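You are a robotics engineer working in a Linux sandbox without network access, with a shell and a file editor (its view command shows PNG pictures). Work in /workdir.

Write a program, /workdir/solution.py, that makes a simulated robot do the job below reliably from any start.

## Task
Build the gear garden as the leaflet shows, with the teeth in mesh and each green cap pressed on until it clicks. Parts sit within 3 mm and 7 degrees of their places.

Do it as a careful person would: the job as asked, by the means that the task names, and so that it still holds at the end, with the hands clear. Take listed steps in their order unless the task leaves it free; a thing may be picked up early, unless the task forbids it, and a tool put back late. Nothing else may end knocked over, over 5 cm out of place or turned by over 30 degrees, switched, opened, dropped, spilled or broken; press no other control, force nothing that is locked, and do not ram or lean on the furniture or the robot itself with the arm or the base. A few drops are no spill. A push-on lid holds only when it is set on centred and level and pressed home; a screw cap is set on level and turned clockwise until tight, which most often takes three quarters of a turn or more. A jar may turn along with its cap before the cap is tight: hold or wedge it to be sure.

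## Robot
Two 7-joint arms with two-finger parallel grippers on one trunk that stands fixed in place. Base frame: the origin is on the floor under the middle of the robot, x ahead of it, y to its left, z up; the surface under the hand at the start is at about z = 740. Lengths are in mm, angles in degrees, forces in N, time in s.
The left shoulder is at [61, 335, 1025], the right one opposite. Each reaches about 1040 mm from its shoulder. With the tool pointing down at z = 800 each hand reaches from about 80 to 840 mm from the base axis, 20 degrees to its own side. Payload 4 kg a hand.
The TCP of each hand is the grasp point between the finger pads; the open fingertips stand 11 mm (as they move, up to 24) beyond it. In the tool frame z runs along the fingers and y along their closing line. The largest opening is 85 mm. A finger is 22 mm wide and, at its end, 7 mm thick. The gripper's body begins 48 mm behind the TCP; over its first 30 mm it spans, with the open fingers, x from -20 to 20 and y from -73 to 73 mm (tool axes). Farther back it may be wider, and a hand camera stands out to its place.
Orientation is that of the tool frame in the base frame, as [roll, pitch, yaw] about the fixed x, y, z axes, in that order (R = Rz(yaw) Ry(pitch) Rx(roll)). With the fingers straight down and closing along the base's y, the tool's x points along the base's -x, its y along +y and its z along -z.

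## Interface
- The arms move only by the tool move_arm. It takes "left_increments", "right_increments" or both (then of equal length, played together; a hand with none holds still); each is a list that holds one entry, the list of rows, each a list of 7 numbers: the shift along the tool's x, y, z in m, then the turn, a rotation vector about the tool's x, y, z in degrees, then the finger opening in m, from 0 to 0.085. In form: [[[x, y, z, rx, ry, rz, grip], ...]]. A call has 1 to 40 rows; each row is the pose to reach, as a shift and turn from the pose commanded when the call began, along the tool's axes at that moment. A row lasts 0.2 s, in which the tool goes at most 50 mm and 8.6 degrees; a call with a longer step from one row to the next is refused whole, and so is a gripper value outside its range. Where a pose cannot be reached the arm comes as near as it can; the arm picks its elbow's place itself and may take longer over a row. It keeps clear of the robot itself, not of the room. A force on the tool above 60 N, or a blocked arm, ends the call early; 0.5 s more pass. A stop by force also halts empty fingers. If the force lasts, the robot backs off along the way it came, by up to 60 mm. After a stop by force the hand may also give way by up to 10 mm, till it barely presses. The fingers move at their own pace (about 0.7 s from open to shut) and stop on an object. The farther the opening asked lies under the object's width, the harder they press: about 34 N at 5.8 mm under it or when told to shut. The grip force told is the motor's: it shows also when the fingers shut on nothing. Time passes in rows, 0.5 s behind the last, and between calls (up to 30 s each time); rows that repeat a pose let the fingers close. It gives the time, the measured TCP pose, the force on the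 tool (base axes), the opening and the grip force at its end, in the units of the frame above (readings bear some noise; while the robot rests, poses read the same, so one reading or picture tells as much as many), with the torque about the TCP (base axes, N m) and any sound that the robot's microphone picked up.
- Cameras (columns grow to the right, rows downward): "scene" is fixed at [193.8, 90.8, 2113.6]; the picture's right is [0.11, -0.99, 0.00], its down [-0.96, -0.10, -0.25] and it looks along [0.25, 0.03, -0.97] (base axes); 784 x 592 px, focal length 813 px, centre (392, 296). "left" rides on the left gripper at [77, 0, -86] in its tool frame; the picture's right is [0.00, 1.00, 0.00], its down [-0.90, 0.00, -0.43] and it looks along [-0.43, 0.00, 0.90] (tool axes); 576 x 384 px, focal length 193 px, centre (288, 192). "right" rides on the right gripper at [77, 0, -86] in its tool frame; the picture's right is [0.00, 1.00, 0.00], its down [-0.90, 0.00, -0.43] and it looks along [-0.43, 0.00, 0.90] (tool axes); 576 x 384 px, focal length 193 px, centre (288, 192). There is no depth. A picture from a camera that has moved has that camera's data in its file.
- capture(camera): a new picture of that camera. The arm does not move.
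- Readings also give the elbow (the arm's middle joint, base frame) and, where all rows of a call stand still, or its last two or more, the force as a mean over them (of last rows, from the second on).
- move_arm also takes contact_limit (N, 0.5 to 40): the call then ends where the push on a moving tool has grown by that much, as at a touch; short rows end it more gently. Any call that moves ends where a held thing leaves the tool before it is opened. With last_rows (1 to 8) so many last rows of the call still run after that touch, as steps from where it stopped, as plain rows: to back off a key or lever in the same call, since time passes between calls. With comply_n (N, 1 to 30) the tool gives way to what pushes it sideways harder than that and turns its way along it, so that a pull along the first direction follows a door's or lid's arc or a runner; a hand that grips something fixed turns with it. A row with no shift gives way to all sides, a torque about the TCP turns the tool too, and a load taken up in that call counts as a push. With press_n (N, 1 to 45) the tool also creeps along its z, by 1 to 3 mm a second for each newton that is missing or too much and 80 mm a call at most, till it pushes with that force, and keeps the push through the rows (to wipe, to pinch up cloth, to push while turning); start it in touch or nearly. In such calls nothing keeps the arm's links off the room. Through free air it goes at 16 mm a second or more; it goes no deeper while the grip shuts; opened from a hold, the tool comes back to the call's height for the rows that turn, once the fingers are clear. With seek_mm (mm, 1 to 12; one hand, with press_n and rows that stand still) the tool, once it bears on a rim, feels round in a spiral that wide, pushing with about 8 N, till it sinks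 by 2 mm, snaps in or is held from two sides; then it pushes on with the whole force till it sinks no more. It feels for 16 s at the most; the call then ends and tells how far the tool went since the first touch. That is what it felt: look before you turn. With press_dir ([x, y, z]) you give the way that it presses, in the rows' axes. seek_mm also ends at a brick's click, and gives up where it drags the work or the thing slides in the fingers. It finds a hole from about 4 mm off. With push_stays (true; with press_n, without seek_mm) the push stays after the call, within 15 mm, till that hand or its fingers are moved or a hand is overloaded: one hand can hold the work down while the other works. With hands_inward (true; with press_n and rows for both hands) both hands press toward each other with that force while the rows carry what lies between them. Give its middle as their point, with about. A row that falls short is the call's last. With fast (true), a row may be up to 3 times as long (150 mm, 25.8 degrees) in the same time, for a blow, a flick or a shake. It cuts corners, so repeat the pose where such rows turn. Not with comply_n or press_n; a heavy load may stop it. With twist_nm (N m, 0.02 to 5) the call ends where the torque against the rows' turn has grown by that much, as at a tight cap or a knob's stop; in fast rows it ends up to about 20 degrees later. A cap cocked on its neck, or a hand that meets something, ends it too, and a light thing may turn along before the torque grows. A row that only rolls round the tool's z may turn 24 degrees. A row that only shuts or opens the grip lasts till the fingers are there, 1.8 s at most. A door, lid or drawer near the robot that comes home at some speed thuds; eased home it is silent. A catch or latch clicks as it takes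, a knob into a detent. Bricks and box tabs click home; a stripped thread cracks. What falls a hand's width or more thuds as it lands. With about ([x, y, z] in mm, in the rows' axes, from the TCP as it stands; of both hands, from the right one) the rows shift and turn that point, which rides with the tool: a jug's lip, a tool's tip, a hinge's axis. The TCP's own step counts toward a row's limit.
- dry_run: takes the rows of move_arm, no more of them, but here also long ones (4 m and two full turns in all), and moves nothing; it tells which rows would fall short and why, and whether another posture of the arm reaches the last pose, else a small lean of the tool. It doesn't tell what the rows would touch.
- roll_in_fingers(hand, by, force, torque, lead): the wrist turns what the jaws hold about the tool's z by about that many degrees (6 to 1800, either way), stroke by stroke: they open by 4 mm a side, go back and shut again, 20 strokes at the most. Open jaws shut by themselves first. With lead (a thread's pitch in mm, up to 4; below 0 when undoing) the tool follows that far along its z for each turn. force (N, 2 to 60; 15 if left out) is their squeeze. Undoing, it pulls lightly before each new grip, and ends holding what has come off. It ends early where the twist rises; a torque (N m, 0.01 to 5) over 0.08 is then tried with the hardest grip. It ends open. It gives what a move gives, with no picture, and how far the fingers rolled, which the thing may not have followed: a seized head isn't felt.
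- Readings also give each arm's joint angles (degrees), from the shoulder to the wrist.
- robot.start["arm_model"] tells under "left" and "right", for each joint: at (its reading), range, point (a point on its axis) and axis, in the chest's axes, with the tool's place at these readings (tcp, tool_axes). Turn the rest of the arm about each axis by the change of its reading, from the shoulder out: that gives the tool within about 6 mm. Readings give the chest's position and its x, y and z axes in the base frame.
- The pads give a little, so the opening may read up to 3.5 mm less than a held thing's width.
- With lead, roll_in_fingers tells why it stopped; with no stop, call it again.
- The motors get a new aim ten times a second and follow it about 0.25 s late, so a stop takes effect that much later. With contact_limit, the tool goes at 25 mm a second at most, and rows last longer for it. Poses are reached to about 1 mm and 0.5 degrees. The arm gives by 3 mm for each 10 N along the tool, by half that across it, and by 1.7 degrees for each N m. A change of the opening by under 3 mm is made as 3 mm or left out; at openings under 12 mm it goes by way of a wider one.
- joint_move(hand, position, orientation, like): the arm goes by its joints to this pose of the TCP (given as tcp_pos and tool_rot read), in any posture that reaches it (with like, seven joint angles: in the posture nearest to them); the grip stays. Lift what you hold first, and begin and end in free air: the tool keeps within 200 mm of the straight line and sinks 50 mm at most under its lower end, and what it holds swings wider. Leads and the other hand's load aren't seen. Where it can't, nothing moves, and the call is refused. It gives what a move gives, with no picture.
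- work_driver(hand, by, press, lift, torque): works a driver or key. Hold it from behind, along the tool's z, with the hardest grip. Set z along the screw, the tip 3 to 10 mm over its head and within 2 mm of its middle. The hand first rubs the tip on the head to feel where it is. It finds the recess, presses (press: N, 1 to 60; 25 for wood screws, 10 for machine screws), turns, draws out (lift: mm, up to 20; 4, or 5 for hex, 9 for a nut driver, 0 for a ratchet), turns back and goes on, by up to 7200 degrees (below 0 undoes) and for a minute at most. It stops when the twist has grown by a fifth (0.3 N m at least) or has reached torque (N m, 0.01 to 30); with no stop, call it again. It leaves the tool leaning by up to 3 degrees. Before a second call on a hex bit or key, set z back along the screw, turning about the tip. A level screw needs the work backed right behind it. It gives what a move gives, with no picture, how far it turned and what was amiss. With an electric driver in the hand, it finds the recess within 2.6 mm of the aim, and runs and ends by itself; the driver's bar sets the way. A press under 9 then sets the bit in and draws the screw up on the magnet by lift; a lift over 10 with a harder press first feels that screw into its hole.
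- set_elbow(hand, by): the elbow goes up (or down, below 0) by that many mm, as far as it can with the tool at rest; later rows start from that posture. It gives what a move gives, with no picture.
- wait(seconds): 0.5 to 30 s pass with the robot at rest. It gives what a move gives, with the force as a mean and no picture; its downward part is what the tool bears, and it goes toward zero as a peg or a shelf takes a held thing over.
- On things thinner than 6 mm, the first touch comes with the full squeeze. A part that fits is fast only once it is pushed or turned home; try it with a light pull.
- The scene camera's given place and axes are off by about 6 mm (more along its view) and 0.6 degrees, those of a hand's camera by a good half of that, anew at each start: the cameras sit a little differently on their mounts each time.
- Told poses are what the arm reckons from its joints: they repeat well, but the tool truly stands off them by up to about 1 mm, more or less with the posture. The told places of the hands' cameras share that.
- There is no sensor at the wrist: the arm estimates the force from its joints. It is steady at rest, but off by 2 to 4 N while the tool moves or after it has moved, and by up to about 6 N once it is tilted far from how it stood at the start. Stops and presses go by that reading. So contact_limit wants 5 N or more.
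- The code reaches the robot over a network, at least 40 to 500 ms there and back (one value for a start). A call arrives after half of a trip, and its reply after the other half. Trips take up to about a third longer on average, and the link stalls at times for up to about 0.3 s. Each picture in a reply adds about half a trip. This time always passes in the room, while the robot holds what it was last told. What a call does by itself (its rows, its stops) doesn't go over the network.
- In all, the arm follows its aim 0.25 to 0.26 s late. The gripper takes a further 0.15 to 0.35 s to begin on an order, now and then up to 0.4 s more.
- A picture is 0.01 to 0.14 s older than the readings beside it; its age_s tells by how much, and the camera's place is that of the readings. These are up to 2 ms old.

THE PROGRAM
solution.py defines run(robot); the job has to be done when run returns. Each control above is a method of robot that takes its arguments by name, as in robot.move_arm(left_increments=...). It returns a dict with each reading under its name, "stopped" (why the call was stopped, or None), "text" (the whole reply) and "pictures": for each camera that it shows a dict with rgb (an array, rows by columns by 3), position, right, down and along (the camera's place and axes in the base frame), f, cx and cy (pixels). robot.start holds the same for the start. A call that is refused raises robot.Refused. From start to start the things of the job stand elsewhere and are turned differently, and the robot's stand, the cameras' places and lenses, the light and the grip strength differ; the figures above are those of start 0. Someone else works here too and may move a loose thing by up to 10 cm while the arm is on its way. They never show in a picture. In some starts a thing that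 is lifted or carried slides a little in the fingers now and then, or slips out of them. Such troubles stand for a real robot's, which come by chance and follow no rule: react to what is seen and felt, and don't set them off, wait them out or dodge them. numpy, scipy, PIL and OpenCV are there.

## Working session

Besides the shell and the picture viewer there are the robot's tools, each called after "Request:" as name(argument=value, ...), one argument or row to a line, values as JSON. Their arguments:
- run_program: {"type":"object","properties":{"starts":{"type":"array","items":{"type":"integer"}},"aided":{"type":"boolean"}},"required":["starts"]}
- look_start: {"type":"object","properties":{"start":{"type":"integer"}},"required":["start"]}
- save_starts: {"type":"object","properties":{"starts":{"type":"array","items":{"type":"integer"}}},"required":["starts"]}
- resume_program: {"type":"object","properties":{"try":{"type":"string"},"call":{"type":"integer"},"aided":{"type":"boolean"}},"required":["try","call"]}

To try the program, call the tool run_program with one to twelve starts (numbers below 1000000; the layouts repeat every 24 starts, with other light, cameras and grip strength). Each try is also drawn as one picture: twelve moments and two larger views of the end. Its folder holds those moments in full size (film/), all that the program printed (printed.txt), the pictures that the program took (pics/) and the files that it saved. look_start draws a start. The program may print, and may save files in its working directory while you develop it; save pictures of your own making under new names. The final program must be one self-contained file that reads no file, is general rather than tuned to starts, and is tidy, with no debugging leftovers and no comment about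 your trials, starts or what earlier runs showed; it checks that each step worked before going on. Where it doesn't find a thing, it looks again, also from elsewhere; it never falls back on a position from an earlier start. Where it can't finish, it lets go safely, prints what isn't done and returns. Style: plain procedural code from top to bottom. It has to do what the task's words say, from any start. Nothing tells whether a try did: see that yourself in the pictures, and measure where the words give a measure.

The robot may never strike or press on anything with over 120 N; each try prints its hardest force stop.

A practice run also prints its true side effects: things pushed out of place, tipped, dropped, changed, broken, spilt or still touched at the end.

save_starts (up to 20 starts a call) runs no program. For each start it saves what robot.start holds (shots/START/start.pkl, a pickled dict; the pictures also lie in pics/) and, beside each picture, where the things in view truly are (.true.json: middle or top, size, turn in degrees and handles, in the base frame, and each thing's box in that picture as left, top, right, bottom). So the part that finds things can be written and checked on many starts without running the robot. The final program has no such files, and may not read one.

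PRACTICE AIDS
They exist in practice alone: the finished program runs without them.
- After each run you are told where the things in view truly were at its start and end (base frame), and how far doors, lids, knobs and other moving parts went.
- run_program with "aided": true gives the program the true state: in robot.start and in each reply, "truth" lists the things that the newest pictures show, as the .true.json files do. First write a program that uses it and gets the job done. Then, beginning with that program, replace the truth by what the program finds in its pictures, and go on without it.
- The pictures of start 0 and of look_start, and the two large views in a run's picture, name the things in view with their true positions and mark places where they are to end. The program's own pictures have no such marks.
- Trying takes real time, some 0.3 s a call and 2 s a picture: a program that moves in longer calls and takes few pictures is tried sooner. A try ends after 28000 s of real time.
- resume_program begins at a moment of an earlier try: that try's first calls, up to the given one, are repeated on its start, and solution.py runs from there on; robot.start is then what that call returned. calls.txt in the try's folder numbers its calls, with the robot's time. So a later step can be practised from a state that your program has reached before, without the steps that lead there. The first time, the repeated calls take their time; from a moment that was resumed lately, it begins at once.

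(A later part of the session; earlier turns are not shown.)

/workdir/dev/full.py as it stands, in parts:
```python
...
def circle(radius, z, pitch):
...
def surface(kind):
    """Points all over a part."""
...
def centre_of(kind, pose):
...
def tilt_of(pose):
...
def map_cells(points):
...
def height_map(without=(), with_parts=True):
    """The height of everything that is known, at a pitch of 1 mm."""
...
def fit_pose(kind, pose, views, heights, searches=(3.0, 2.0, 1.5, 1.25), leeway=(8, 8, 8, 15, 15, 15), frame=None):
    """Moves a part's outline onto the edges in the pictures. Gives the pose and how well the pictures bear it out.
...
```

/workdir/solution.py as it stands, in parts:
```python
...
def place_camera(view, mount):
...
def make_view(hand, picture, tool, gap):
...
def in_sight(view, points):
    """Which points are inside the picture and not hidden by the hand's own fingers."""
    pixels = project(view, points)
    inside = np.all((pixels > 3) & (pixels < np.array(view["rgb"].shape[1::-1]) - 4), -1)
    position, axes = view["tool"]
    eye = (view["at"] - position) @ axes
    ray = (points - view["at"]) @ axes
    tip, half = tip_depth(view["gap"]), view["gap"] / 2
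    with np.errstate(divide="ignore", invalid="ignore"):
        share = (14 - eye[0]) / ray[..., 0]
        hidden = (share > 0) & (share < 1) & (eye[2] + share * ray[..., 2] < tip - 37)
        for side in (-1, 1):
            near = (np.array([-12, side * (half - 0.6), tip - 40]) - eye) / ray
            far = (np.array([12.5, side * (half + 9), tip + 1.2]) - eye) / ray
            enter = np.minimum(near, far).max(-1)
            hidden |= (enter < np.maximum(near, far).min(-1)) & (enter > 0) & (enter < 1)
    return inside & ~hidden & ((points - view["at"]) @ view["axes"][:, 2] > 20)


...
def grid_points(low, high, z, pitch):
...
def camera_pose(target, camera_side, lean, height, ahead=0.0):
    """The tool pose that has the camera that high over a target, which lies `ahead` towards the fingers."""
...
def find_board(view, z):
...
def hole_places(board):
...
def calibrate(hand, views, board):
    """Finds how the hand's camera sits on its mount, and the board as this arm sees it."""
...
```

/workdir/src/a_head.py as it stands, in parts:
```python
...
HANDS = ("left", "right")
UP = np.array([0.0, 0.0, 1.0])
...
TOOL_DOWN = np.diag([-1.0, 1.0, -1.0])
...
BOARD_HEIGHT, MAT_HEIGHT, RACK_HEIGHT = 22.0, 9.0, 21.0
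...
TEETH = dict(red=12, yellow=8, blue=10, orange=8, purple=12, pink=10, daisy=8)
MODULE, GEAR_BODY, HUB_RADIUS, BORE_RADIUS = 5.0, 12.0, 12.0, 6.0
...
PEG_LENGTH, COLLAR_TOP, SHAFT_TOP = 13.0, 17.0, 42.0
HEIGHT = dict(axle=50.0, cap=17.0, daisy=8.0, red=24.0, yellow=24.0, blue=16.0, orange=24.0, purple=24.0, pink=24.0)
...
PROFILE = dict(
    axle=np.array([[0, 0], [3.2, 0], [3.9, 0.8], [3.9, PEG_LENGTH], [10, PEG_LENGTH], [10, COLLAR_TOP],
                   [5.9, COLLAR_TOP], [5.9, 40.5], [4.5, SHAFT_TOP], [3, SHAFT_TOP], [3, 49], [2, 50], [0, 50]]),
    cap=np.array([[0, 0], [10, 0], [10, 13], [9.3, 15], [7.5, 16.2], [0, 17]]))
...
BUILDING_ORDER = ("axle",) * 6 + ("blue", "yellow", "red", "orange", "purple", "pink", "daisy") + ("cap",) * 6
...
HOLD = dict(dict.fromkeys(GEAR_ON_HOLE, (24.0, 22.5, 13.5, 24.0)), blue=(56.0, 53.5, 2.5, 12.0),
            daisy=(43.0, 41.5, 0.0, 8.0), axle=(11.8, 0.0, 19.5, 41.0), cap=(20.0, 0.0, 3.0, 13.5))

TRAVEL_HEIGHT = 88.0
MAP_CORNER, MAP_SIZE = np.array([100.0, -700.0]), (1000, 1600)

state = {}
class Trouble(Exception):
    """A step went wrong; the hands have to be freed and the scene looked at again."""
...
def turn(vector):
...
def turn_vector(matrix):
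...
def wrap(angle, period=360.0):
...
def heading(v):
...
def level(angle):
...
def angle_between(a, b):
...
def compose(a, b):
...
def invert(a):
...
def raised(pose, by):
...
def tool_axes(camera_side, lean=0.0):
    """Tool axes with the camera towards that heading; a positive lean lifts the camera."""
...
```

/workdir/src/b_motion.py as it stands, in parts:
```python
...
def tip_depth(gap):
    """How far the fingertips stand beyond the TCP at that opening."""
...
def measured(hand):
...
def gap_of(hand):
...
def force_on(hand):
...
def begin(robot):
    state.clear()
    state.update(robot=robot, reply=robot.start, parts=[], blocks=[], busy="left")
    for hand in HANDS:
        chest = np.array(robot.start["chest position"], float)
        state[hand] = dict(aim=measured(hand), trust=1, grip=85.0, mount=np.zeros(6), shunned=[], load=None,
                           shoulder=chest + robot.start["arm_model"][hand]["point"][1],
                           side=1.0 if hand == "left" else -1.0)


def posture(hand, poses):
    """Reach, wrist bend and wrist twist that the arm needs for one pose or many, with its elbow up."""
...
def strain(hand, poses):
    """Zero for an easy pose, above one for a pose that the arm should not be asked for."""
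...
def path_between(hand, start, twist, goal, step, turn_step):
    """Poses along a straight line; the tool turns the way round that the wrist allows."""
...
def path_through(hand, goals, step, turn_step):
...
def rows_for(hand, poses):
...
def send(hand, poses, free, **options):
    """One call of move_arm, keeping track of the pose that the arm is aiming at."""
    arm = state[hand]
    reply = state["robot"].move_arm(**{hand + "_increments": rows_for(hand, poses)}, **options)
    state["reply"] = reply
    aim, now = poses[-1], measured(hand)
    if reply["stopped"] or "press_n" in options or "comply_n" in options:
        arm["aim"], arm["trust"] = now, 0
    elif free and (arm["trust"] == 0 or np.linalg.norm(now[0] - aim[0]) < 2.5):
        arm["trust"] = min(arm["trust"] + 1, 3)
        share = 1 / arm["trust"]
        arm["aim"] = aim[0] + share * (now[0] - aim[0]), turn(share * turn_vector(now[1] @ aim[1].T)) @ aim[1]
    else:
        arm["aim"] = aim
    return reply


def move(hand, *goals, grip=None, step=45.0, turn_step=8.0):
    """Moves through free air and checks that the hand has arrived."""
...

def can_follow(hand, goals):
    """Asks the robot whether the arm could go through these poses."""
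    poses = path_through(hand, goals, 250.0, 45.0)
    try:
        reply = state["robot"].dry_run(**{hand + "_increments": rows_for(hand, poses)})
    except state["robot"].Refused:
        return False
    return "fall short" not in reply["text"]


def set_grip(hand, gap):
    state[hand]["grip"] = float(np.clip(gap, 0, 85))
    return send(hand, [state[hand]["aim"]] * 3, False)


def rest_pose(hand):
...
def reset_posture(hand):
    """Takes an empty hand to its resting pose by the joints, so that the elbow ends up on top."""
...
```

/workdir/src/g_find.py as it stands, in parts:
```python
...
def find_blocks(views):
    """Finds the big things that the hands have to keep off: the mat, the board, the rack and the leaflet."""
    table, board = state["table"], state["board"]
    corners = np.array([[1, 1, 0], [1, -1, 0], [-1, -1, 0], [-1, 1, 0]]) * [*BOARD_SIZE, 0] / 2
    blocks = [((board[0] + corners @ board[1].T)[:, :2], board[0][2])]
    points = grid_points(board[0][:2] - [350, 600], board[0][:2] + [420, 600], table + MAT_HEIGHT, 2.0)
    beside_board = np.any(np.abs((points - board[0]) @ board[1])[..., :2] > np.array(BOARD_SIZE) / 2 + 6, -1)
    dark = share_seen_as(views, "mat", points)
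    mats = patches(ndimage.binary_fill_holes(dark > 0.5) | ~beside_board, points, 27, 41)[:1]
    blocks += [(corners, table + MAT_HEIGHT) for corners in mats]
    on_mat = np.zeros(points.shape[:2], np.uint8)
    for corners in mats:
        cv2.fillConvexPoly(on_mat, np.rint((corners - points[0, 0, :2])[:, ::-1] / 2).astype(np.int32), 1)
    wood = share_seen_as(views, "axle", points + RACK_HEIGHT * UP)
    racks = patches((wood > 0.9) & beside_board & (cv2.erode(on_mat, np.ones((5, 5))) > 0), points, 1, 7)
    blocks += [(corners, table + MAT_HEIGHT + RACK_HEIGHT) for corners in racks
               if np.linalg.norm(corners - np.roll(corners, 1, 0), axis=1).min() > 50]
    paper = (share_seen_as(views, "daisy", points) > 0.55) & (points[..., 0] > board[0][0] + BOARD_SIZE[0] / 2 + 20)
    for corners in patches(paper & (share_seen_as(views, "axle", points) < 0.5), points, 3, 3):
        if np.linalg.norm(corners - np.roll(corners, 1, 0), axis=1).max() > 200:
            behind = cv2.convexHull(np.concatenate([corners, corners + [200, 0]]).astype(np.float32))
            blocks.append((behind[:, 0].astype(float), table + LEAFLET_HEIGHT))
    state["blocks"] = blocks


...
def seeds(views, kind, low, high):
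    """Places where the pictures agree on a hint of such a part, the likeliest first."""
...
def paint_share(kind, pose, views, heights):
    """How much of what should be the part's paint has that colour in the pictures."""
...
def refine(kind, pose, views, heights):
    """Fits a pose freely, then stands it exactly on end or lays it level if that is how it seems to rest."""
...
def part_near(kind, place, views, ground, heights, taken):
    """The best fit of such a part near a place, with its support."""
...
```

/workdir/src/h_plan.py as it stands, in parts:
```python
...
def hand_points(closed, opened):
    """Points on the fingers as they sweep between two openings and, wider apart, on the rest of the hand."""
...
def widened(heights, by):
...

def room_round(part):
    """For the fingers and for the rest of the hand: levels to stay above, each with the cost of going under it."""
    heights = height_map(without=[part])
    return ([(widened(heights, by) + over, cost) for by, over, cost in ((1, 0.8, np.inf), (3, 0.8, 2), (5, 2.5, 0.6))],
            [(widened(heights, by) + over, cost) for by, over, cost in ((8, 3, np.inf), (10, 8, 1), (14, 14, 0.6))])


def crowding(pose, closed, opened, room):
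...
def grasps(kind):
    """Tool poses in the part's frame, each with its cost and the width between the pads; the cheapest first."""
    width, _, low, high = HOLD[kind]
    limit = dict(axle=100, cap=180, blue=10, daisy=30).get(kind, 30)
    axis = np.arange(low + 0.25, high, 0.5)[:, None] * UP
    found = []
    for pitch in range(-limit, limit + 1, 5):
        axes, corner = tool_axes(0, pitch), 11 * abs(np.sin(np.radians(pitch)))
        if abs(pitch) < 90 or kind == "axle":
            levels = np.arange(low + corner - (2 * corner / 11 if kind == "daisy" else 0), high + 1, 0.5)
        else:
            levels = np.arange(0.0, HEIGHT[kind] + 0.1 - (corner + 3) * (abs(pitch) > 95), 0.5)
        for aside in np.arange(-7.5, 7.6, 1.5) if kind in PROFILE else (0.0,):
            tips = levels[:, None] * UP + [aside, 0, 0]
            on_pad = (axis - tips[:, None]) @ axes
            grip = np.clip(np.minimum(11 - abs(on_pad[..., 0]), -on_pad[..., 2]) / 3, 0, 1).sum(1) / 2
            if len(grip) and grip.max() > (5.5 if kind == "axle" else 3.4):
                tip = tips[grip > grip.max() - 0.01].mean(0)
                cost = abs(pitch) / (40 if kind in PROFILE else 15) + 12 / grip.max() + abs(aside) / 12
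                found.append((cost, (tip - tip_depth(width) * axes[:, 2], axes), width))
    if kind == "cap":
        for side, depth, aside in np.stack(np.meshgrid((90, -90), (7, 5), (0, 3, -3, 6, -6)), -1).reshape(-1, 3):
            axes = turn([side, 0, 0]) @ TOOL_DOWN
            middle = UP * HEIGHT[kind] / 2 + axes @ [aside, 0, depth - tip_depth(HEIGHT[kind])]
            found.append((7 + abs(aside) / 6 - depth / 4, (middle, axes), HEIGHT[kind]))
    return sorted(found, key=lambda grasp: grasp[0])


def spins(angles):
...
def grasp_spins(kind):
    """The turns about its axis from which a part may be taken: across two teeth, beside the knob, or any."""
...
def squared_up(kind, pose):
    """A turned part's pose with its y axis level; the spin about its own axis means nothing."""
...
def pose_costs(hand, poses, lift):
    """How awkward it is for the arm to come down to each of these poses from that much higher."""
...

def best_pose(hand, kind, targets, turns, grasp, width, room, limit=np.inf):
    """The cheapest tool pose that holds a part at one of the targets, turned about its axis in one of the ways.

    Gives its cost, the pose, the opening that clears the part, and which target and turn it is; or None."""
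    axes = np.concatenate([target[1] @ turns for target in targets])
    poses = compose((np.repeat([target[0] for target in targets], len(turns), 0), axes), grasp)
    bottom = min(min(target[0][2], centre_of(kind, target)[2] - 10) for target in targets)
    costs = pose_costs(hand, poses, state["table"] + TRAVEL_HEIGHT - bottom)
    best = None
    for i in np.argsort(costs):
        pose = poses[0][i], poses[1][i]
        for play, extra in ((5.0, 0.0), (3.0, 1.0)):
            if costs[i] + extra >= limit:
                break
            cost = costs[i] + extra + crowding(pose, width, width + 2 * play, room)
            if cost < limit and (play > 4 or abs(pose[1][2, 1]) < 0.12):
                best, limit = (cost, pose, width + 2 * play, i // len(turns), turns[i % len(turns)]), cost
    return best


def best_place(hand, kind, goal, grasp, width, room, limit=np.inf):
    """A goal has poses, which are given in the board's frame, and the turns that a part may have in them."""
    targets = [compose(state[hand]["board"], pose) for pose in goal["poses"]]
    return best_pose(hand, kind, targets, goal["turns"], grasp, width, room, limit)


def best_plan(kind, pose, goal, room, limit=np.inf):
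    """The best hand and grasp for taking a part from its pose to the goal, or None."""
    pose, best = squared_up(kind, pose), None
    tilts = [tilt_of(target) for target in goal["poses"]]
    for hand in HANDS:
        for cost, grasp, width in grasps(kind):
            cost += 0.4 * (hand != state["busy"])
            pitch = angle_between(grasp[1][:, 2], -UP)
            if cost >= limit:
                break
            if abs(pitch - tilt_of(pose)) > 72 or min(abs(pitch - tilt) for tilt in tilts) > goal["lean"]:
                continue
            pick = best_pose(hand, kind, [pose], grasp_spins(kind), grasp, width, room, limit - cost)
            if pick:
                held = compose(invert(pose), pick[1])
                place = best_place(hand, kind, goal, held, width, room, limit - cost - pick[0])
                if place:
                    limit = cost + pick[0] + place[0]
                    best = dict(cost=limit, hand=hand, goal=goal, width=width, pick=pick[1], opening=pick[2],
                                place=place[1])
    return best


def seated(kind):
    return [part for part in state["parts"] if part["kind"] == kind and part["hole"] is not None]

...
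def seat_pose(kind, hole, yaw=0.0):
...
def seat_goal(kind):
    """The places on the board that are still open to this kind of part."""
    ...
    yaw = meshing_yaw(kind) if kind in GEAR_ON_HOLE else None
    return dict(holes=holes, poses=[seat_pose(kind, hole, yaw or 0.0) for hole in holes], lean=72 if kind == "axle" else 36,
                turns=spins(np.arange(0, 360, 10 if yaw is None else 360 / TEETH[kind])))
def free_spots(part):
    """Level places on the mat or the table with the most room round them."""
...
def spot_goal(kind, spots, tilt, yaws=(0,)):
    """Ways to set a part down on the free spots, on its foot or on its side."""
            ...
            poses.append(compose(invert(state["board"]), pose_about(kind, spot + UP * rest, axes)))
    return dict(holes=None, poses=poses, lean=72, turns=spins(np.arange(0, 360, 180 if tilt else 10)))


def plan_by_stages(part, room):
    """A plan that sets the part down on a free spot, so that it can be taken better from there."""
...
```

```bash
cd /workdir && python - <<'E'
p='src/h_plan.py'; s=open(p).read()
a=s.index('def best_plan('); b=s.index('def seated(')
s=s[:a]+'''def best_plan(kind, pose, goal, room, picks, limit=np.inf):
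    """The best hand and grasp for taking a part from its pose to the goal, or None. `picks` remembers the grasps tried."""
    pose, best = squared_up(kind, pose), None
    tilt, tilt_after = tilt_of(pose), tilt_of(goal["poses"][0])
    for hand in HANDS:
        for number, (cost, pitch, grasp, width) in enumerate(grasps(kind)):
            cost += 0.4 * (hand != state["busy"])
            if cost >= limit:
                break
            if abs(pitch - tilt) > MOST_LEAN[kind] or abs(pitch - tilt_after) > MOST_LEAN[kind]:
                continue
            if (hand, number) not in picks:
                picks[hand, number] = best_pose(hand, kind, [pose], grasp_spins(kind), grasp, width, room)
            pick = picks[hand, number]
            if pick and cost + pick["cost"] < limit:
                held = compose(invert(pose), pick["pose"])
                place = best_place(hand, kind, goal, held, width, room, limit - cost - pick["cost"])
                if place:
                    limit = cost + pick["cost"] + place["cost"]
                    best = dict(cost=limit, hand=hand, goal=goal, width=width, grasp=held, pick=pick, place=place)
    return best


'''+s[b:]
a=s.index('def best_pose('); b=s.index('def best_place(')
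s=s[:a]+'''def best_pose(hand, kind, targets, turns, grasp, width, room, limit=np.inf):
    """The cheapest tool pose that holds a part at one of the targets, turned about its axis in one of the ways.

    Gives its cost, the pose, the opening that clears the part and the target's number; or None."""
    axes = np.concatenate([target[1] @ turns for target in targets])
    poses = compose((np.repeat([target[0] for target in targets], len(turns), 0), axes), grasp)
    bottom = min(min(target[0][2], centre_of(kind, target)[2] - 10) for target in targets)
    costs = pose_costs(hand, poses, state["table"] + TRAVEL_HEIGHT - bottom)
    best = None
    for i in np.argsort(costs):
        pose = poses[0][i], poses[1][i]
        for play, most_roll, extra in ((5.0, 0.3, 0.0), (3.2, 0.15, 1.0), (1.8, 0.05, 3.0)):
            if costs[i] + extra < limit and abs(pose[1][2, 1]) < most_roll:
                cost = costs[i] + extra + crowding(pose, width, width + 2 * play, room)
                if cost < limit:
                    best, limit = dict(cost=cost, pose=pose, opening=width + 2 * play, target=i // len(turns)), cost
    return best


'''+s[b:]
s=s.replace("found.append((cost, (tip - tip_depth(width) * axes[:, 2], axes), width))","""found.append((cost, abs(pitch), (tip - tip_depth(width) * axes[:, 2], axes), width))
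                if kind == "axle" and abs(pitch) > 85:
                    found += [(cost + shift / 4, abs(pitch), raised(found[-1][2], shift), width) for shift in (6, 12)]""")
s=s.replace("found.append((7 + abs(aside) / 6 - depth / 4, (middle, axes), HEIGHT[kind]))","found.append((7 + abs(aside) / 6 - depth / 4, 90, (middle, axes), HEIGHT[kind]))")
s=s.replace('"""Tool poses in the part\'s frame, each with its cost and the width between the pads; the cheapest first."""','"""Ways to hold a part, the cheapest first: cost, angle to its axis, tool pose in its frame, width between the pads."""')
s=s.replace('''limit = dict(axle=100, cap=180, blue=10, daisy=30).get(kind, 30)''','''limit = dict(axle=100, cap=180, blue=10).get(kind, 30)''')
s=s.replace('''poses=[seat_pose(kind, hole, yaw or 0.0) for hole in holes], lean=72 if kind == "axle" else 36,''','''poses=[seat_pose(kind, hole, yaw or 0.0) for hole in holes],''')
s=s.replace("poses=poses, lean=72, turns","poses=poses, turns")
s=s.replace('''def room_round(part):
    """For the fingers and for the rest of the hand: levels to stay above, each with the cost of going under it."""
    heights = height_map(without=[part])''','''def room_without(parts):
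    """For the fingers and for the rest of the hand: levels to stay above, each with the cost of going under it."""
    heights = height_map(without=parts)''')
a=s.index('def plan_by_stages(')
s=s[:a]+'''def plan_by_stages(part, room, picks):
    """A plan that sets the part down on a free spot, so that it can be taken better from there."""
    kind, spots = part["kind"], free_spots(part)
    if not spots:
        return None
    standing = spot_goal(kind, spots, 0)
    plan = best_plan(kind, part["pose"], standing, room, picks)
    if kind not in PROFILE or plan and (tilt_of(part["pose"]) < 30 or kind == "cap" and plan["cost"] < 13):
        return plan
    onward, plans = seat_goal(kind) if kind == "axle" else standing, []
    for spot in spots:
        for yaw in range(0, 360, 30):
            lying = spot_goal(kind, [spot], LYING_TILT[kind], [yaw])
            first = best_plan(kind, part["pose"], lying, room, picks)
            then = first and best_plan(kind, compose(state["board"], lying["poses"][0]), onward, room, {}, 12)
            if then:
                plans.append((first["cost"] + then["cost"], first))
        if plans:
            return min(plans, key=lambda entry: entry[0])[1]
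    return plan


def plan_for(part, nudging=False):
    """How to bring a part to its seat or, failing a good way to do that, a stage nearer to it.

    With nudging, the fingers may push aside the loose axles and caps next to it."""
    kind, picks, direct = part["kind"], {}, None
    beside = [other for other in state["parts"] if nudging and other["kind"] in PROFILE and other["hole"] is None
              and np.linalg.norm(centre_of(other["kind"], other["pose"]) - centre_of(kind, part["pose"])) < 50]
    room = room_without([part] + beside)
    if kind != "cap" or tilt_of(part["pose"]) < 30:
        direct = best_plan(kind, part["pose"], seat_goal(kind), room, picks)
    plan = direct if direct and direct["cost"] < 13 else plan_by_stages(part, room, picks) or direct
    return plan and dict(plan, part=part, nudging=nudging)
'''
open(p,'w').write(s)

p='src/a_head.py'; s=open(p).read()
s=s.replace('''
TRAVEL_HEIGHT = 88.0''','''MOST_LEAN = dict(dict.fromkeys(TEETH, 45.0), axle=72.0, cap=56.0)
LYING_TILT = dict(axle=100.0, cap=90.0)
# The share of a part's outline that the pictures have to show for it to count as seen.
ENOUGH = dict(dict.fromkeys(GEAR_ON_HOLE, 0.35), daisy=0.45, cap=0.45, axle=0.35)

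TRAVEL_HEIGHT = 88.0''')
open(p,'w').write(s)

p='src/b_motion.py'; s=open(p).read()
a=s.index('def can_follow('); b=s.index('def set_grip(')
s=s[:a]+'''def can_follow(hand, poses):
    """Asks the robot whether the arm could go through these poses."""
    poses = poses[::-int(np.ceil(len(poses) / 40))][::-1]
    try:
        reply = state["robot"].dry_run(**{hand + "_increments": rows_for(hand, poses)})
    except state["robot"].Refused:
        return False
    return hand + " hand would fall short" not in reply


def lower(hand, pose, limit, step=2.5):
    """Goes straight to a pose unless the hand touches something first. Gives how far above the pose it ended."""
    poses = path_through(hand, [pose], step, 8.0) + [pose]
    for first in range(0, len(poses), 40):
        if send(hand, poses[first:first + 40], False, contact_limit=limit)["stopped"]:
            break
    return measured(hand)[0][2] - pose[0][2]


'''+s[b:]
s=s.replace('''    state["reply"] = reply
    aim, now''','''    state["reply"] = reply
    state["heard"] += " ".join(line for line in reply["text"].splitlines() if line.startswith("heard"))
    aim, now''')
s=s.replace('busy="left")','busy="left", heard="")')
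open(p,'w').write(s)
E
cat > src/i_look.py <<'E'
# ---------------------------------------------------------------- getting about

def aloft(hand, pose):
    """The pose, lifted if need be so that the hand and its load pass over all the parts."""
    points, load = np.concatenate(hand_points(0.0, 85.0)), state[hand]["load"]
    if load:
        points = np.concatenate([points, (surface(load["part"]["kind"]) - load["grasp"][0]) @ load["grasp"][1]])
    return raised(pose, max(0.0, state["table"] + TRAVEL_HEIGHT - pose[0][2] - np.min(points @ pose[1][2])))


def is_clear(pose):
    """Whether a hand in this pose keeps off the tall things."""
    points = pose[0] + hand_points(0.0, 85.0)[1] @ pose[1].T
    return "tall" not in state or bool(np.all(points[:, 2] > state["tall"][map_cells(points)]))


def eased(hand, pose, most_twist):
    """An upright pose near the given one that is easy for the arm."""
    shoulder = state[hand]["shoulder"]
    outward = heading(pose[0] - shoulder)
    position = shoulder + level(outward) * np.clip(np.linalg.norm((pose[0] - shoulder)[:2]), 430, 560)
    side = outward - np.clip(posture(hand, pose)[2], -most_twist, most_twist)
    return aloft(hand, (position + UP * (pose[0][2] - shoulder[2]), tool_axes(side)))


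def ways_between(hand, start, goal):
    """Ways from one pose to another over the parts and clear of the leaflet, the most direct first."""
    start, goal = aloft(hand, start), aloft(hand, goal)
    most = max(1.0, strain(hand, start) + 0.1, strain(hand, goal) + 0.1)
    for stops in ([], [eased(hand, goal, 120)], [eased(hand, start, 120), eased(hand, goal, 120)],
                  [eased(hand, start, 0), eased(hand, goal, 0)]):
        way = [start]
        for stop in stops + [goal]:
            leg = path_between(hand, way[-1], posture(hand, way[-1])[2], stop, 40.0, 7.5)[0]
            way += [aloft(hand, pose) for pose in leg]
        if all(strain(hand, pose) < most and is_clear(pose) for pose in way[1:]):
            yield way


def rise(hand):
    pose = aloft(hand, state[hand]["aim"])
    if pose[0][2] > state[hand]["aim"][0][2] + 1:
        move(hand, raised(state[hand]["aim"], min(15.0, pose[0][2] - state[hand]["aim"][0][2])), pose, step=20.0)


def travel(hand, goal, grip=None):
    """Takes the hand to the pose or, if that is low, to travelling height above it."""
    if state["busy"] != hand:
        park(state["busy"])
        state["busy"] = hand
    rise(hand)
    for way in ways_between(hand, state[hand]["aim"], goal):
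        if len(way) < 6 or can_follow(hand, way):
            return move(hand, *way[1:], grip=grip)
    raise Trouble("the %s hand has no way to its goal" % hand)


def park(hand):
    """Takes an empty hand out of the way and straightens out its arm."""
    rise(hand)
    for way in ways_between(hand, state[hand]["aim"], rest_pose(hand)):
        if can_follow(hand, way):
            move(hand, *way[1:], grip=85.0)
            break
    else:
        move(hand, raised(eased(hand, state[hand]["aim"], 175), 120))
    reset_posture(hand)


# ---------------------------------------------------------------- looking

def view_from(hand, pose):
    travel(hand, pose, grip=85.0)
    state[hand]["last_view"] = take_view(hand)
    return state[hand]["last_view"]


def survey_pose(hand, place, height=215.0):
    """A pose that has the camera over a place, leaning outwards as far as the reach calls for; or None."""
    outward = heading(place - state[hand]["shoulder"])
    far = place[0] > state["board"][0][0] + 100
    for back in range(0, 160, 20):
        for lean in range(25 if far else 10, 45, 5):
            pose = aloft(hand, camera_pose([*(place - back * level(outward))[:2], state["table"]], outward, lean, height))
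            if strain(hand, pose) < 0.8 and is_clear(pose):
                return pose
    return None


def survey(places):
    """Pictures from over these places, each by the hand on that side."""
    views = []
    for hand in sorted(HANDS, key=lambda hand: hand != state["busy"]):
        for place in places:
            pose = (place[1] > state["board"][0][1] - 130) == (hand == "left") and survey_pose(hand, place)
            if pose:
                views.append(view_from(hand, pose))
    return views


def table_places(shift=0.0):
    """Places all over the work area, in an order that makes a short tour."""
    rows = (410, 290, 170, 50, -70, -190, -300, -410)
    return [state["board"][0] + [x - shift, y + shift * np.sign(y), 0]
            for i, y in enumerate(rows) for x in (-145, -5, 135)[::1 if i % 2 else -1]]


def look_poses(hand, target, axes):
    """Two poses with these tool axes that show a place well and from different sides; or None."""
    ahead = level(heading(axes[:, 0] + axes[:, 2] * np.sign(axes[2, 0])))
    ring, options = target + circle(30, 0, 16), []
    for x, y in grid_points((-100, -60), (61, 61), 0, 20.0).reshape(-1, 3)[:, :2]:
        pose = aloft(hand, (target + x * ahead + y * np.cross(UP, ahead), axes))
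        view = place_camera(dict(state[hand]["last_view"], tool=pose, gap=85.0), state[hand]["mount"])
        if in_sight(view, ring).all() and strain(hand, pose) < 0.95 and is_clear(pose):
            options.append((pose, view["at"] - target))
    pairs = [(min(angle_between(a[1], b[1]), 36) - (np.linalg.norm(a[1]) + np.linalg.norm(b[1])) / 5, a[0], b[0])
             for i, a in enumerate(options) for b in options[:i] if angle_between(a[1], b[1]) > 17]
    if not pairs:
        return None
    return sorted(max(pairs, key=lambda pair: pair[0])[1:], key=lambda pose: np.linalg.norm(pose[0] - state[hand]["aim"][0]))


def look(hand, target, axes):
    """Two close pictures of a place, if possible with the tool turned as it will be for the work there."""
    outward = heading(target - state[hand]["shoulder"])
    for turned in (axes, *(tool_axes(outward, lean) for lean in (0, 15, 30, 45))):
        poses = look_poses(hand, target, turned)
        if poses:
            return [view_from(hand, pose) for pose in poses]
    raise Trouble("the %s hand cannot get a look" % hand)


# ---------------------------------------------------------------- keeping track of the parts

def middle_of(part):
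    return centre_of(part["kind"], part["pose"])


def is_known(part):
    return any(part is other for other in state["parts"])


def forget(part):
    state["lost_at"].append(middle_of(part))
    state["parts"] = [other for other in state["parts"] if other is not part]


def missing(kind):
    return BUILDING_ORDER.count(kind) - sum(part["kind"] == kind for part in state["parts"])


def find_parts(views):
    """Adds the missing parts that these pictures show to the known ones."""
    eyes = np.array([view["at"] for view in views])
    ground = height_map(with_parts=False)
    for kind in filter(missing, (*GEAR_ON_HOLE, "daisy", "cap", "axle")):
        big = [part for part in state["parts"] if part["kind"] in TEETH and part["hole"] is None]
        places = [place for place in seeds(views, kind, eyes.min(0) - 140, eyes.max(0) + 140)
                  if ground[map_cells(place)] < state["table"] + 50
                  and all(np.linalg.norm((place - middle_of(part))[:2]) > MODULE * TEETH[part["kind"]] / 2 for part in big)]
        places = places[:6 + 5 * missing(kind)]
        while places and missing(kind):
            heights = height_map()
            taken = [middle_of(part) for part in state["parts"] if part["kind"] == kind]
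            fits = [(*part_near(kind, place, views, ground, heights, taken), place) for place in places]
            places = []
            for support, pose, place in sorted(fits, key=lambda fit: -fit[0]):
                if support > ENOUGH[kind] and missing(kind):
                    places.append(place)
                    if all(np.linalg.norm(centre_of(kind, pose) - other) > 12 for other in taken):
                        state["parts"].append(dict(kind=kind, pose=pose, hole=None, support=support, clicked=False))
                        taken.append(centre_of(kind, pose))


def refit(part, views):
    """Brings a part's pose up to date; tells whether the pictures bear it out."""
    kind, heights = part["kind"], height_map(without=[part])
    pose, support = refine(kind, part["pose"], views, heights)
    support *= min(1.0, 0.4 + paint_share(kind, pose, views, heights))
    if support > ENOUGH[kind]:
        part.update(pose=pose, support=support)
    return support > ENOUGH[kind]


def review(part, views):
    """Checks a part and the loose ones round it against new pictures, and finds those that have moved a little."""
    for other in [part] + [other for other in state["parts"] if other is not part and other["hole"] is None]:
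        ring = middle_of(other) + circle(15, 0, 16)
        in_view = np.linalg.norm(middle_of(other) - middle_of(part)) < 100 and all(in_sight(view, ring).all() for view in views)
        if (other is part or in_view) and not refit(other, views):
            forget(other)
    if state["lost_at"]:
        find_parts(views)


def take_stock():
    """Looks for whatever is missing: round the places where it was lost, then all over the table."""
    near = [[place + [x, y, 0] for x, y in ((0, 0), (70, -70), (-70, -70), (-70, 70), (70, 70))] for place in state["lost_at"][-3:]]
    for places in near + [table_places(shift) for shift in (0, 50)]:
        views = survey(places) if any(map(missing, BUILDING_ORDER)) else []
        if views:
            find_parts(views)
    state["lost_at"] = []


def locate_board():
    for y in (120, 330, -60, 480):
        board = find_board(view_from("left", camera_pose([620, y, state["table"]], 0, 15, 400)), state["board"][0][2])
        if board:
            return board
    raise Trouble("the board was not found")


def calibration_views(hand, board):
    """Pictures of the board's holes from many sides."""
    target = hole_places(board)[slice(1, 5) if hand == "left" else slice(4, 6)].mean(0)
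    outward, views = heading(target - state[hand]["shoulder"]), []
    for side, lean, height in CALIBRATION_POSES:
        poses = [camera_pose(target - back * level(outward), outward + side, lean, height, height * np.tan(np.radians(18 - lean)))
                 for back in range(0, 200, 10)]
        poses = [pose for pose in poses if posture(hand, aloft(hand, pose))[0] < 700]
        views += [view_from(hand, pose) for pose in poses[:1]]
    return views


def get_bearings():
    """Finds the board, sets both hand cameras right by its holes, and finds everything else."""
    state.update(table=TABLE_HEIGHT, board=(np.array([0, 0, TABLE_HEIGHT + MAT_HEIGHT + BOARD_HEIGHT]), np.eye(3)))
    for hand in HANDS:
        reset_posture(hand)
    board, views = locate_board(), []
    views.append(state["left"]["last_view"])
    for hand in HANDS:
        for _ in range(2):
            if calibrate(hand, calibration_views(hand, board), board):
                break
        else:
            raise Trouble("the %s camera could not be set right by the board" % hand)
        board = state["left"]["board"]
        state.update(board=board, table=board[0][2] - MAT_HEIGHT - BOARD_HEIGHT)
        if hand == "left":
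            place_camera(views[0], state[hand]["mount"])
            views += survey([place for place in table_places() if place[1] > board[0][1] - 130])
    views += survey([place for place in table_places() if place[1] <= board[0][1] - 130])
    find_blocks(views)
    state["tall"] = widened(height_map(with_parts=False), 20)
    find_parts(views[1:])
    for part in [part for part in state["parts"] if part["support"] < ENOUGH[part["kind"]] + 0.1]:
        hand = "left" if middle_of(part)[1] > board[0][1] - 130 else "right"
        if is_known(part):
            review(part, look(hand, middle_of(part), tool_axes(0)))
    take_stock()
E
cat > src/j_work.py <<'E'
# ---------------------------------------------------------------- handling the parts

def shun(hand, pose):
    state[hand]["shunned"].append(pose)


def next_plan(kind):
    """A plan for one of the loose parts of this kind; those that do not stand go first, while there is room."""
    loose = [part for part in state["parts"] if part["kind"] == kind and part["hole"] is None]
    loose.sort(key=lambda part: (tilt_of(part["pose"]) < 30, middle_of(part)[1]))
    for nudging in (False, True):
        for part in loose:
            plan = plan_for(part, nudging)
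            if plan:
                return plan
    raise Trouble("no %s was found that can be taken" % NAMES[kind])


def can_carry_out(plan):
    """Tries the whole plan in thought, and shuns the pose that the arm could not reach."""
    hand, poses, start = plan["hand"], [], state[plan["hand"]]["aim"]
    for stage in (plan["pick"], plan["place"]):
        above = raised(aloft(hand, stage["pose"]), 15)
        ways = (poses + way + [stage["pose"]] * 2 for way in ways_between(hand, start, above))
        poses, start = next((way for way in ways if can_follow(hand, way)), None), above
        if poses is None:
            shun(hand, stage["pose"])
            return False
    return True


def checked_plan(kind):
    """Plans, looks at the part closely with the hand that is to take it, and plans again till both agree."""
    plan = next_plan(kind)
    for _ in range(6):
        part, hand, axes = plan["part"], plan["hand"], plan["pick"]["pose"][1]
        review(part, look(hand, middle_of(part), axes))
        if any(map(missing, BUILDING_ORDER)) and state["lost_at"]:
            take_stock()
            plan = next_plan(kind)
            continue
        for _ in range(4):
            plan = is_known(part) and plan_for(part, plan["nudging"]) or next_plan(kind)
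            if plan["part"] is not part or plan["hand"] != hand or np.linalg.norm(turn_vector(plan["pick"]["pose"][1] @ axes.T)) > 50:
                break
            if can_carry_out(plan):
                return plan
    raise Trouble("no way was found to move the %s" % NAMES[kind])


def is_holding(hand):
    load = state[hand]["load"]
    asked = HOLD[load["part"]["kind"]][1]
    return max(load["width"] - 3.5, asked + 0.05) < gap_of(hand) < load["width"] + 2.5


def pick_up(plan):
    part, hand, pose = plan["part"], plan["hand"], plan["pick"]["pose"]
    kind = part["kind"]
    travel(hand, pose, grip=plan["pick"]["opening"])
    if lower(hand, raised(pose, 22), 6.0, 5.0) < 3:
        heights = height_map(without=[part])
        seen, support = fit_pose(kind, part["pose"], [take_view(hand)], heights, (2.5, 1.5), (3, 3, 0.2, 1, 1, 3))
        if support < 0.6 * ENOUGH[kind] or np.linalg.norm(seen[0] - part["pose"][0]) > 2.5:
            raise Trouble("the %s is not where it was" % NAMES[kind])
    if min(lower(hand, pose, 6.0), measured(hand)[0][2] - pose[0][2]) > 1.8:
        shun(hand, pose)
        raise Trouble("the %s hand touched something on its way to the %s" % (hand, NAMES[kind]))
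    set_grip(hand, HOLD[kind][1])
    grasp = compose(invert(squared_up(kind, part["pose"])), measured(hand))
    off_middle = (middle_of(part) - measured(hand)[0]) @ pose[1][:, 1]
    state[hand]["load"] = dict(part=part, grasp=(grasp[0] + off_middle * grasp[1][:, 1], grasp[1]), width=plan["width"],
                               taken=dict(plan["pick"], pose=measured(hand)))
    if not is_holding(hand):
        state[hand]["load"] = None
        set_grip(hand, plan["pick"]["opening"])
        shun(hand, pose)
        raise Trouble("the %s hand did not get hold of the %s" % (hand, NAMES[kind]))
    if kind == "daisy":
        state["blocks"].append((middle_of(part)[:2] + 12 * np.array([[1, 1], [1, -1], [-1, -1], [-1, 1]]), part["pose"][0][2] + 15))
    rise(hand)


def check_load(hand):
    """Makes sure that the part is still in the fingers."""
    if not is_holding(hand):
        raise Trouble("the %s hand has lost its load" % hand)
    take_view(hand)
    return False


def let_go(hand, opening):
    load = state[hand]["load"]
    load["part"]["pose"] = compose(measured(hand), invert(load["grasp"]))
    state[hand]["load"] = None
    set_grip(hand, opening)
    rise(hand)


def feel_for_seat(hand, pose):
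    """Feels round with a light push till the load sinks in. Gives how far above the pose the hand ended."""
    down = [float(v) for v in -state[hand]["aim"][1][2]]
    send(hand, [state[hand]["aim"]] * 3, False, press_n=9.0, seek_mm=3.5, press_dir=down)
    return measured(hand)[0][2] - pose[0][2]


def put_down(hand, goal):
    """Sets the load at the goal and lets go; gives the number of the goal's pose that it went to."""
    load = state[hand]["load"]
    kind = load["part"]["kind"]
    room = room_without([load["part"]])
    for x, y, teeth in RETRIES:
        for _ in range(4):
            place = best_place(hand, kind, goal, load["grasp"], load["width"], room)
            if not place:
                raise Trouble("there is no way to set the %s down" % NAMES[kind])
            foot = compose(place["pose"], invert(load["grasp"]))[0]
            spin = turn(UP * teeth * 360 / TEETH[kind]) if kind in GEAR_ON_HOLE else np.eye(3)
            pose = foot + spin @ (place["pose"][0] - foot) + [x, y, 0.3], spin @ place["pose"][1]
            travel(hand, pose)
            if not check_load(hand):
                break
        short = lower(hand, pose, 5.5)
        if short > 3 and is_holding(hand) and goal["holes"] and kind in PROFILE and short < FIRST_TOUCH[kind] + 2.5:
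            short = feel_for_seat(hand, pose)
        if not is_holding(hand):
            raise Trouble("the %s hand has lost its load" % hand)
        if short < 3:
            if state["reply"]["stopped"] or state[hand]["trust"] == 0:
                send(hand, [raised(state[hand]["aim"], 1.0)] * 2, False)
            let_go(hand, place["opening"])
            return place["target"]
    raise Trouble("the %s would not go on its place" % NAMES[kind])


def is_on_seat(part, hand, hole):
    seat = compose(state[hand]["board"], seat_pose(part["kind"], hole))
    off = middle_of(part) - centre_of(part["kind"], seat)
    return np.linalg.norm(off[:2]) < 2.8 and -4 < off[2] < 2.8 and tilt_of(part["pose"]) < 7


def bring(kind):
    """Moves one part of this kind to its seat, or a stage nearer to it, and looks at the outcome."""
    plan = checked_plan(kind)
    part, hand, goal = plan["part"], plan["hand"], plan["goal"]
    pick_up(plan)
    state["heard"] = ""
    target = put_down(hand, goal)
    if not goal["holes"]:
        return
    part["clicked"] = state["heard"].rfind("snap") > state["heard"].rfind("pop")
    views = look(hand, middle_of(part), state[hand]["aim"][1])
    review(part, views)
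    placed = [other for other in state["parts"] if other["kind"] == kind and other["hole"] is None
              and is_on_seat(other, hand, goal["holes"][target])]
    if not placed:
        raise Trouble("the %s is not on its seat" % NAMES[kind])
    placed[0]["hole"] = goal["holes"][target]
    if kind in PROFILE:
        placed[0]["pose"] = compose(state["board"], seat_pose(kind, goal["holes"][target]))
    for gear in (gear for name in GEAR_ON_HOLE for gear in seated(name) if kind in GEAR_ON_HOLE and name != kind):
        refit(gear, views)


def recover():
    """Frees the busy hand: a load goes back to where it was taken from, a lost one is looked for."""
    hand = state["busy"]
    load = state[hand]["load"]
    if load and is_holding(hand):
        travel(hand, load["taken"]["pose"])
        lower(hand, load["taken"]["pose"], 5.5)
        shun(hand, load["taken"]["pose"])
        let_go(hand, load["taken"]["opening"])
    elif load:
        load["part"]["pose"] = compose(measured(hand), invert(load["grasp"]))
        forget(load["part"])
        state[hand]["load"] = None
    rise(hand)
    if state["lost_at"]:
        take_stock()


def press_cap(cap):
    """Presses a cap down with the shut fingertips, harder and harder till it clicks."""
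    top, room = UP * (HEIGHT["cap"] + tip_depth(0)), room_without([cap] + seated("axle"))
    goal = dict(poses=[seat_pose("cap", cap["hole"])], turns=spins(np.arange(0, 360, 10)))
    options = [(hand, best_place(hand, "cap", goal, (top, TOOL_DOWN), 0.0, room)) for hand in HANDS]
    hand, place = next((option for option in options if option[1]), (None, None))
    if not place:
        raise Trouble("a cap cannot be reached from above")
    travel(hand, place["pose"], grip=0.0)
    lower(hand, raised(place["pose"], -2), 5.0, 1.5)
    state["heard"] = ""
    for force in PRESSING_FORCES:
        send(hand, [state[hand]["aim"]] * 5, False, press_n=force)
        if "snap" in state["heard"]:
            cap["clicked"] = True
            break
    rise(hand)
    if not cap["clicked"]:
        raise Trouble("a cap has not clicked")


# ---------------------------------------------------------------- the job

def keep_trying(is_done, work, tries):
    for _ in range(tries):
        if is_done():
            break
        try:
            work()
        except (Trouble, state["robot"].Refused) as trouble:
            print("Trying again:", trouble)
            try:
                recover()
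            except (Trouble, state["robot"].Refused) as trouble:
                print("Could not recover at once:", trouble)
    return is_done()


def build():
    for step, kind in enumerate(BUILDING_ORDER):
        count = BUILDING_ORDER[:step + 1].count(kind)
        if not keep_trying(lambda: len(seated(kind)) >= count, lambda: bring(kind), 9):
            return
    for cap in sorted(seated("cap"), key=lambda cap: -cap["hole"]):
        keep_trying(lambda: cap["clicked"], lambda: press_cap(cap), 2)


def report():
    undone = ["%s (%d not in place)" % (NAMES[kind], BUILDING_ORDER.count(kind) - len(seated(kind)))
              for kind in dict.fromkeys(BUILDING_ORDER) if len(seated(kind)) < BUILDING_ORDER.count(kind)]
    undone += ["cap on hole %d (no click heard)" % (cap["hole"] + 1) for cap in seated("cap") if not cap["clicked"]]
    print("Not done: " + ", ".join(undone) if undone else "The gear garden is built.")


def run(robot):
    begin(robot)
    try:
        get_bearings()
        build()
        park(state["busy"])
    except (Trouble, robot.Refused) as trouble:
        print("Giving up:", trouble)
    report()
E
python - <<'E'
p='/workdir/src/a_head.py'; s=open(p).read()
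s=s.replace('''
TRAVEL_HEIGHT = 88.0''','''# How far over its seat a part first touches when it misses.
FIRST_TOUCH = dict(axle=PEG_LENGTH, cap=6.5)
# Shifts in x and y, and turns in teeth, for one try after another at setting a part on its seat.
RETRIES = ((0, 0, 0), (0, 0, 0.25), (0, 0, -0.25), (1.8, 0, 0), (-1.8, 0, 0), (0, 1.8, 0), (0, -1.8, 0), (0, 0, 0.5))
PRESSING_FORCES = (10.0, 16.0, 22.0, 28.0, 34.0, 40.0, 45.0)
NAMES = dict({name: name + " gear" for name in GEAR_ON_HOLE}, axle="axle", cap="cap", daisy="daisy")

# Camera side, lean and camera height for the pictures that set a hand camera right.
CALIBRATION_POSES = ((0, 10, 190), (65, 0, 165), (125, 0, 165), (60, 25, 175), (0, -15, 150), (-60, 25, 175),
                     (-65, 0, 165), (-125, 0, 165))
TABLE_HEIGHT, TRAVEL_HEIGHT, WORK_AREA_HALF_WIDTH = 740.0, 88.0, 480.0''')
open(p,'w').write(s)
p='/workdir/src/b_motion.py'; s=open(p).read()
s=s.replace('parts=[], blocks=[],','parts=[], lost_at=[], blocks=[],')
open(p,'w').write(s)
p='/workdir/src/g_find.py'; s=open(p).read()
s=s.replace('''    state["blocks"] = blocks
''','''    for side in (-1, 1):
        unseen = np.array([[-600, 0], [600, 0], [600, 600], [-600, 600]]) + [0, WORK_AREA_HALF_WIDTH]
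        blocks.append((board[0][:2] + unseen * [1, side], table + 60))
    state["blocks"] = blocks
''')
open(p,'w').write(s)
E
cat > dev/trace.py <<'E'


# ======== development trace
import pickle, time, traceback, os
np.set_printoptions(precision=1, suppress=True, linewidth=250)
_L = []; _T = {}; _views = []; _t0 = [0]
def log(*a):
    if not _L: _L.append(open('log.txt', 'w'))
    print('%5.0f %4.0f' % (state['reply'].get('time', 0), time.time() - _t0[0]), *a, file=_L[0], flush=True)
def _kind(t): return {'wooden axle': 'axle', 'axle cap': 'cap', 'daisy disc': 'daisy'}.get(t['name'], t['name'].split()[0])
def _err(kind, pose):
    c = centre_of(kind, pose); T = [t for t in _T.get('t', []) if _kind(t) == kind]
    txt = '%s %s t%.0f h%.0f' % (kind, c, tilt_of(pose), heading(pose[1][:, 0 if kind in TEETH else 2]))
    if T:
        t = min(T, key=lambda t: np.linalg.norm(np.array(t['centre']) - c)); e = c - t['centre'] + [0, 0, 9 * (kind == 'red')]
        if np.linalg.norm(e) < 15:
            txt += ' err %s t%d' % (e, t['tilt']) + (' yaw %.1f' % wrap(heading(pose[1][:, 0]) - t['yaw'], 360 / TEETH[kind]) if kind in TEETH else '')
    return txt
def _tool(p): return '%s lean %.0f%s side %.0f' % (p[0], angle_between(p[1][:, 2], -UP), '^' if p[1][2, 0] > 0 else 'v', heading(p[1][:, 0] + p[1][:, 2] * np.sign(p[1][2, 0])))
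def _wrap(name, after):
    f = globals()[name]
    def g(*a, **k):
        try: r = f(*a, **k)
        except Trouble as e:
            if not hasattr(e, 'seen'): e.seen = 1; log('TROUBLE in', name, e)
            raise
        after(r, *a, **k); return r
    globals()[name] = g
def take_view(hand):
    c = state['robot'].capture(camera=hand); _T['t'] = c.get('truth') or []
    v = make_view(hand, c['pictures'][hand], measured(hand), gap_of(hand)); l = state[hand]['load']
    import sys
    _views.append(dict(hand=hand, pic=dict(rgb=cv2.imencode('.png', v['rgb'])[1], f=v['f'], cx=288., cy=192.), tool=v['tool'], gap=v['gap'], time=state['reply']['time'],
                       by=sys._getframe(1).f_code.co_name, truth=_T['t'], load=l and dict(kind=l['part']['kind'], grasp=l['grasp'], width=l['width']),
                       parts=[dict(p) for p in state['parts']]))
    return v
def _sent(r, hand, poses, free, **o):
    h = [l for l in r['text'].split('\n') if 'heard' in l or 'since' in l]
    if r['stopped'] or h or 'press_n' in o:
        log('   send', hand, {k: v for k, v in o.items() if k != 'press_dir'}, measured(hand)[0], 'F', force_on(hand), 'gap', gap_of(hand), (r['stopped'] or '')[:110], h)
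_wrap('send', _sent)
_wrap('lower', lambda r, hand, pose, *a: log('   lower short %.1f' % r, 'xy', (measured(hand)[0] - pose[0])[:2], 'F', force_on(hand)))
_wrap('set_grip', lambda r, hand, gap: log('   grip', round(gap, 1), '->', gap_of(hand), r[hand + '_gripper_force']))
_wrap('can_follow', lambda r, hand, poses: r or log('   cannot follow', hand, _tool(poses[-1])))
_wrap('calibrate', lambda r, hand, *a: log('calibrate', hand, r and (r[0], heading(r[1][:, 0])), state[hand]['mount']))
_wrap('find_blocks', lambda r, *a: log('blocks', [(b[0].min(0).round().tolist(), b[0].max(0).round().tolist(), round(b[1])) for b in state['blocks'][:-2]]))
_seen = set()
def _found(r, views):
    for p in state['parts']:
        if id(p) not in _seen: _seen.add(id(p)); _T.setdefault('keep', []).append(p); log('  found %.2f' % p['support'], _err(p['kind'], p['pose']))
    log('find_parts', len(views), 'views, to #%d' % len(_views), 'missing', {k: missing(k) for k in BUILDING_ORDER if missing(k)})
_wrap('find_parts', _found)
_wrap('refit', lambda r, part, views: (not r or part is _T.get('main') or part['hole'] is not None) and log('   refit #%d' % len(_views), r, '%.2f' % part['support'], _err(part['kind'], part['pose'])))
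_review = review
def review(part, views): _T['main'] = part; _review(part, views)
_wrap('checked_plan', lambda p, kind: log('PLAN', kind, p['hand'], 'cost %.1f' % p['cost'], 'pick', _tool(p['pick']['pose']), 'open', round(p['pick']['opening'], 1), '| place', _tool(p['place']['pose']), p['goal']['holes'] and p['goal']['holes'][p['place']['target']], 'nudge' * p['nudging']))
_wrap('check_load', lambda r, hand: log('   in hand #%d' % len(_views), r, gap_of(hand), _err(state[hand]['load']['part']['kind'], compose(measured(hand), invert(state[hand]['load']['grasp'])))))
for _n in ('pick_up', 'put_down', 'bring', 'travel', 'recover', 'press_cap', 'move'): _wrap(_n, lambda *a, **k: None)
_run = run
def run(robot):
    _t0[0] = time.time()
    try: _run(robot)
    except Exception: print(traceback.format_exc()[-1500:]); log(traceback.format_exc())
    log('end')
    pickle.dump(dict(views=_views, start={k: v for k, v in robot.start.items() if k != 'pictures'}, blocks=state['blocks'],
                     arms={h: dict(mount=state[h]['mount'], board=state[h].get('board')) for h in HANDS}), open('trace.pkl', 'wb'))
E
cat > mk.sh <<'E'
#!/bin/sh
cd /workdir; cat src/*.py $1 > solution.py; python -m py_compile solution.py && rm -rf __pycache__
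E
chmod +x mk.sh; ./mk.sh dev/trace.py; wc -l solution.py
```

```text
1740 solution.py
```

Request:
run_program(
  starts=[6],
  aided=true,
)

```text
start 6: the program ran to its end; ended at 531 s after 341 calls; force stops 0; side effects: none; picture: runs/014_start6/film.png
truly, at the start (base frame, mm): wooden axle middle [495.0, -78.0, 774.0], turned 11.0 degrees; red gear middle [596.0, 482.0, 770.0], turned -79.0 degrees; wooden axle middle [428.0, -68.0, 765.0], turned 131.0 degrees; yellow gear middle [741.0, 359.0, 761.0], turned 142.0 degrees; wooden axle middle [484.0, -145.0, 774.0], turned 163.0 degrees; blue gear middle [416.0, 462.0, 748.0], turned 57.0 degrees; wooden axle middle [736.0, 45.0, 774.0], turned -46.0 degrees; orange gear middle [453.0, 310.0, 757.0], turned 150.0 degrees; wooden axle middle [669.0, -9.0, 774.0], turned -51.0 degrees; purple gear middle [750.0, 505.0, 761.0], turned 171.0 degrees; wooden axle middle [624.0, -154.0, 774.0], turned 153.0 degrees; pink gear middle [631.0, 380.0, 761.0], turned -5.0 degrees; daisy disc middle [763.0, -95.0, 765.0], turned -90.0 degrees; axle cap middle [734.0, 102.0, 757.0], turned -86.0 degrees; axle cap middle [692.0, -155.0, 757.0], turned 46.0 degrees; axle cap middle [640.0, -56.0, 757.0], turned 128.0 degrees
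truly, at the end (base frame, mm): wooden axle middle [585.0, 268.0, 783.0], turned 2.0 degrees; red gear middle [596.0, 482.0, 770.0], turned -79.0 degrees; wooden axle middle [638.0, 157.0, 783.0], turned 153.0 degrees; yellow gear middle [741.0, 359.0, 761.0], turned 142.0 degrees; wooden axle middle [624.0, 235.0, 783.0], turned 165.0 degrees; blue gear middle [608.0, 192.0, 783.0], turned -14.0 degrees; wooden axle middle [608.0, 192.0, 783.0], turned -68.0 degrees; orange gear middle [453.0, 310.0, 757.0], turned 150.0 degrees; wooden axle middle [616.0, 111.0, 783.0], turned 6.0 degrees; purple gear middle [750.0, 505.0, 761.0], turned 171.0 degrees; wooden axle middle [590.0, 62.0, 783.0], turned 179.0 degrees; pink gear middle [631.0, 380.0, 761.0], turned -5.0 degrees; daisy disc middle [763.0, -95.0, 765.0], turned -90.0 degrees; axle cap middle [734.0, 102.0, 757.0], turned -86.0 degrees; axle cap middle [692.0, -155.0, 757.0], turned 46.0 degrees; axle cap middle [640.0, -56.0, 757.0], turned 128.0 degrees
Trying again: the left hand has no way to its goal
Trying again: the left hand has no way to its goal
Trying again: the left hand has no way to its goal
Trying again: the left hand has no way to its goal
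Trying again: the left hand has no way to its goal
Trying again: the left hand has no way to its goal
Trying again: the left hand has no way to its goal
Trying again: the left hand has no way to its goal
Trying again: the left hand has no way to its goal
Not done: yellow gear (1 not in place), red gear (1 not in place), orange gear (1 not in place), purple gear (1 not in place), pink gear (1 not in place), daisy (1 not in place), cap (6 not in place)
```

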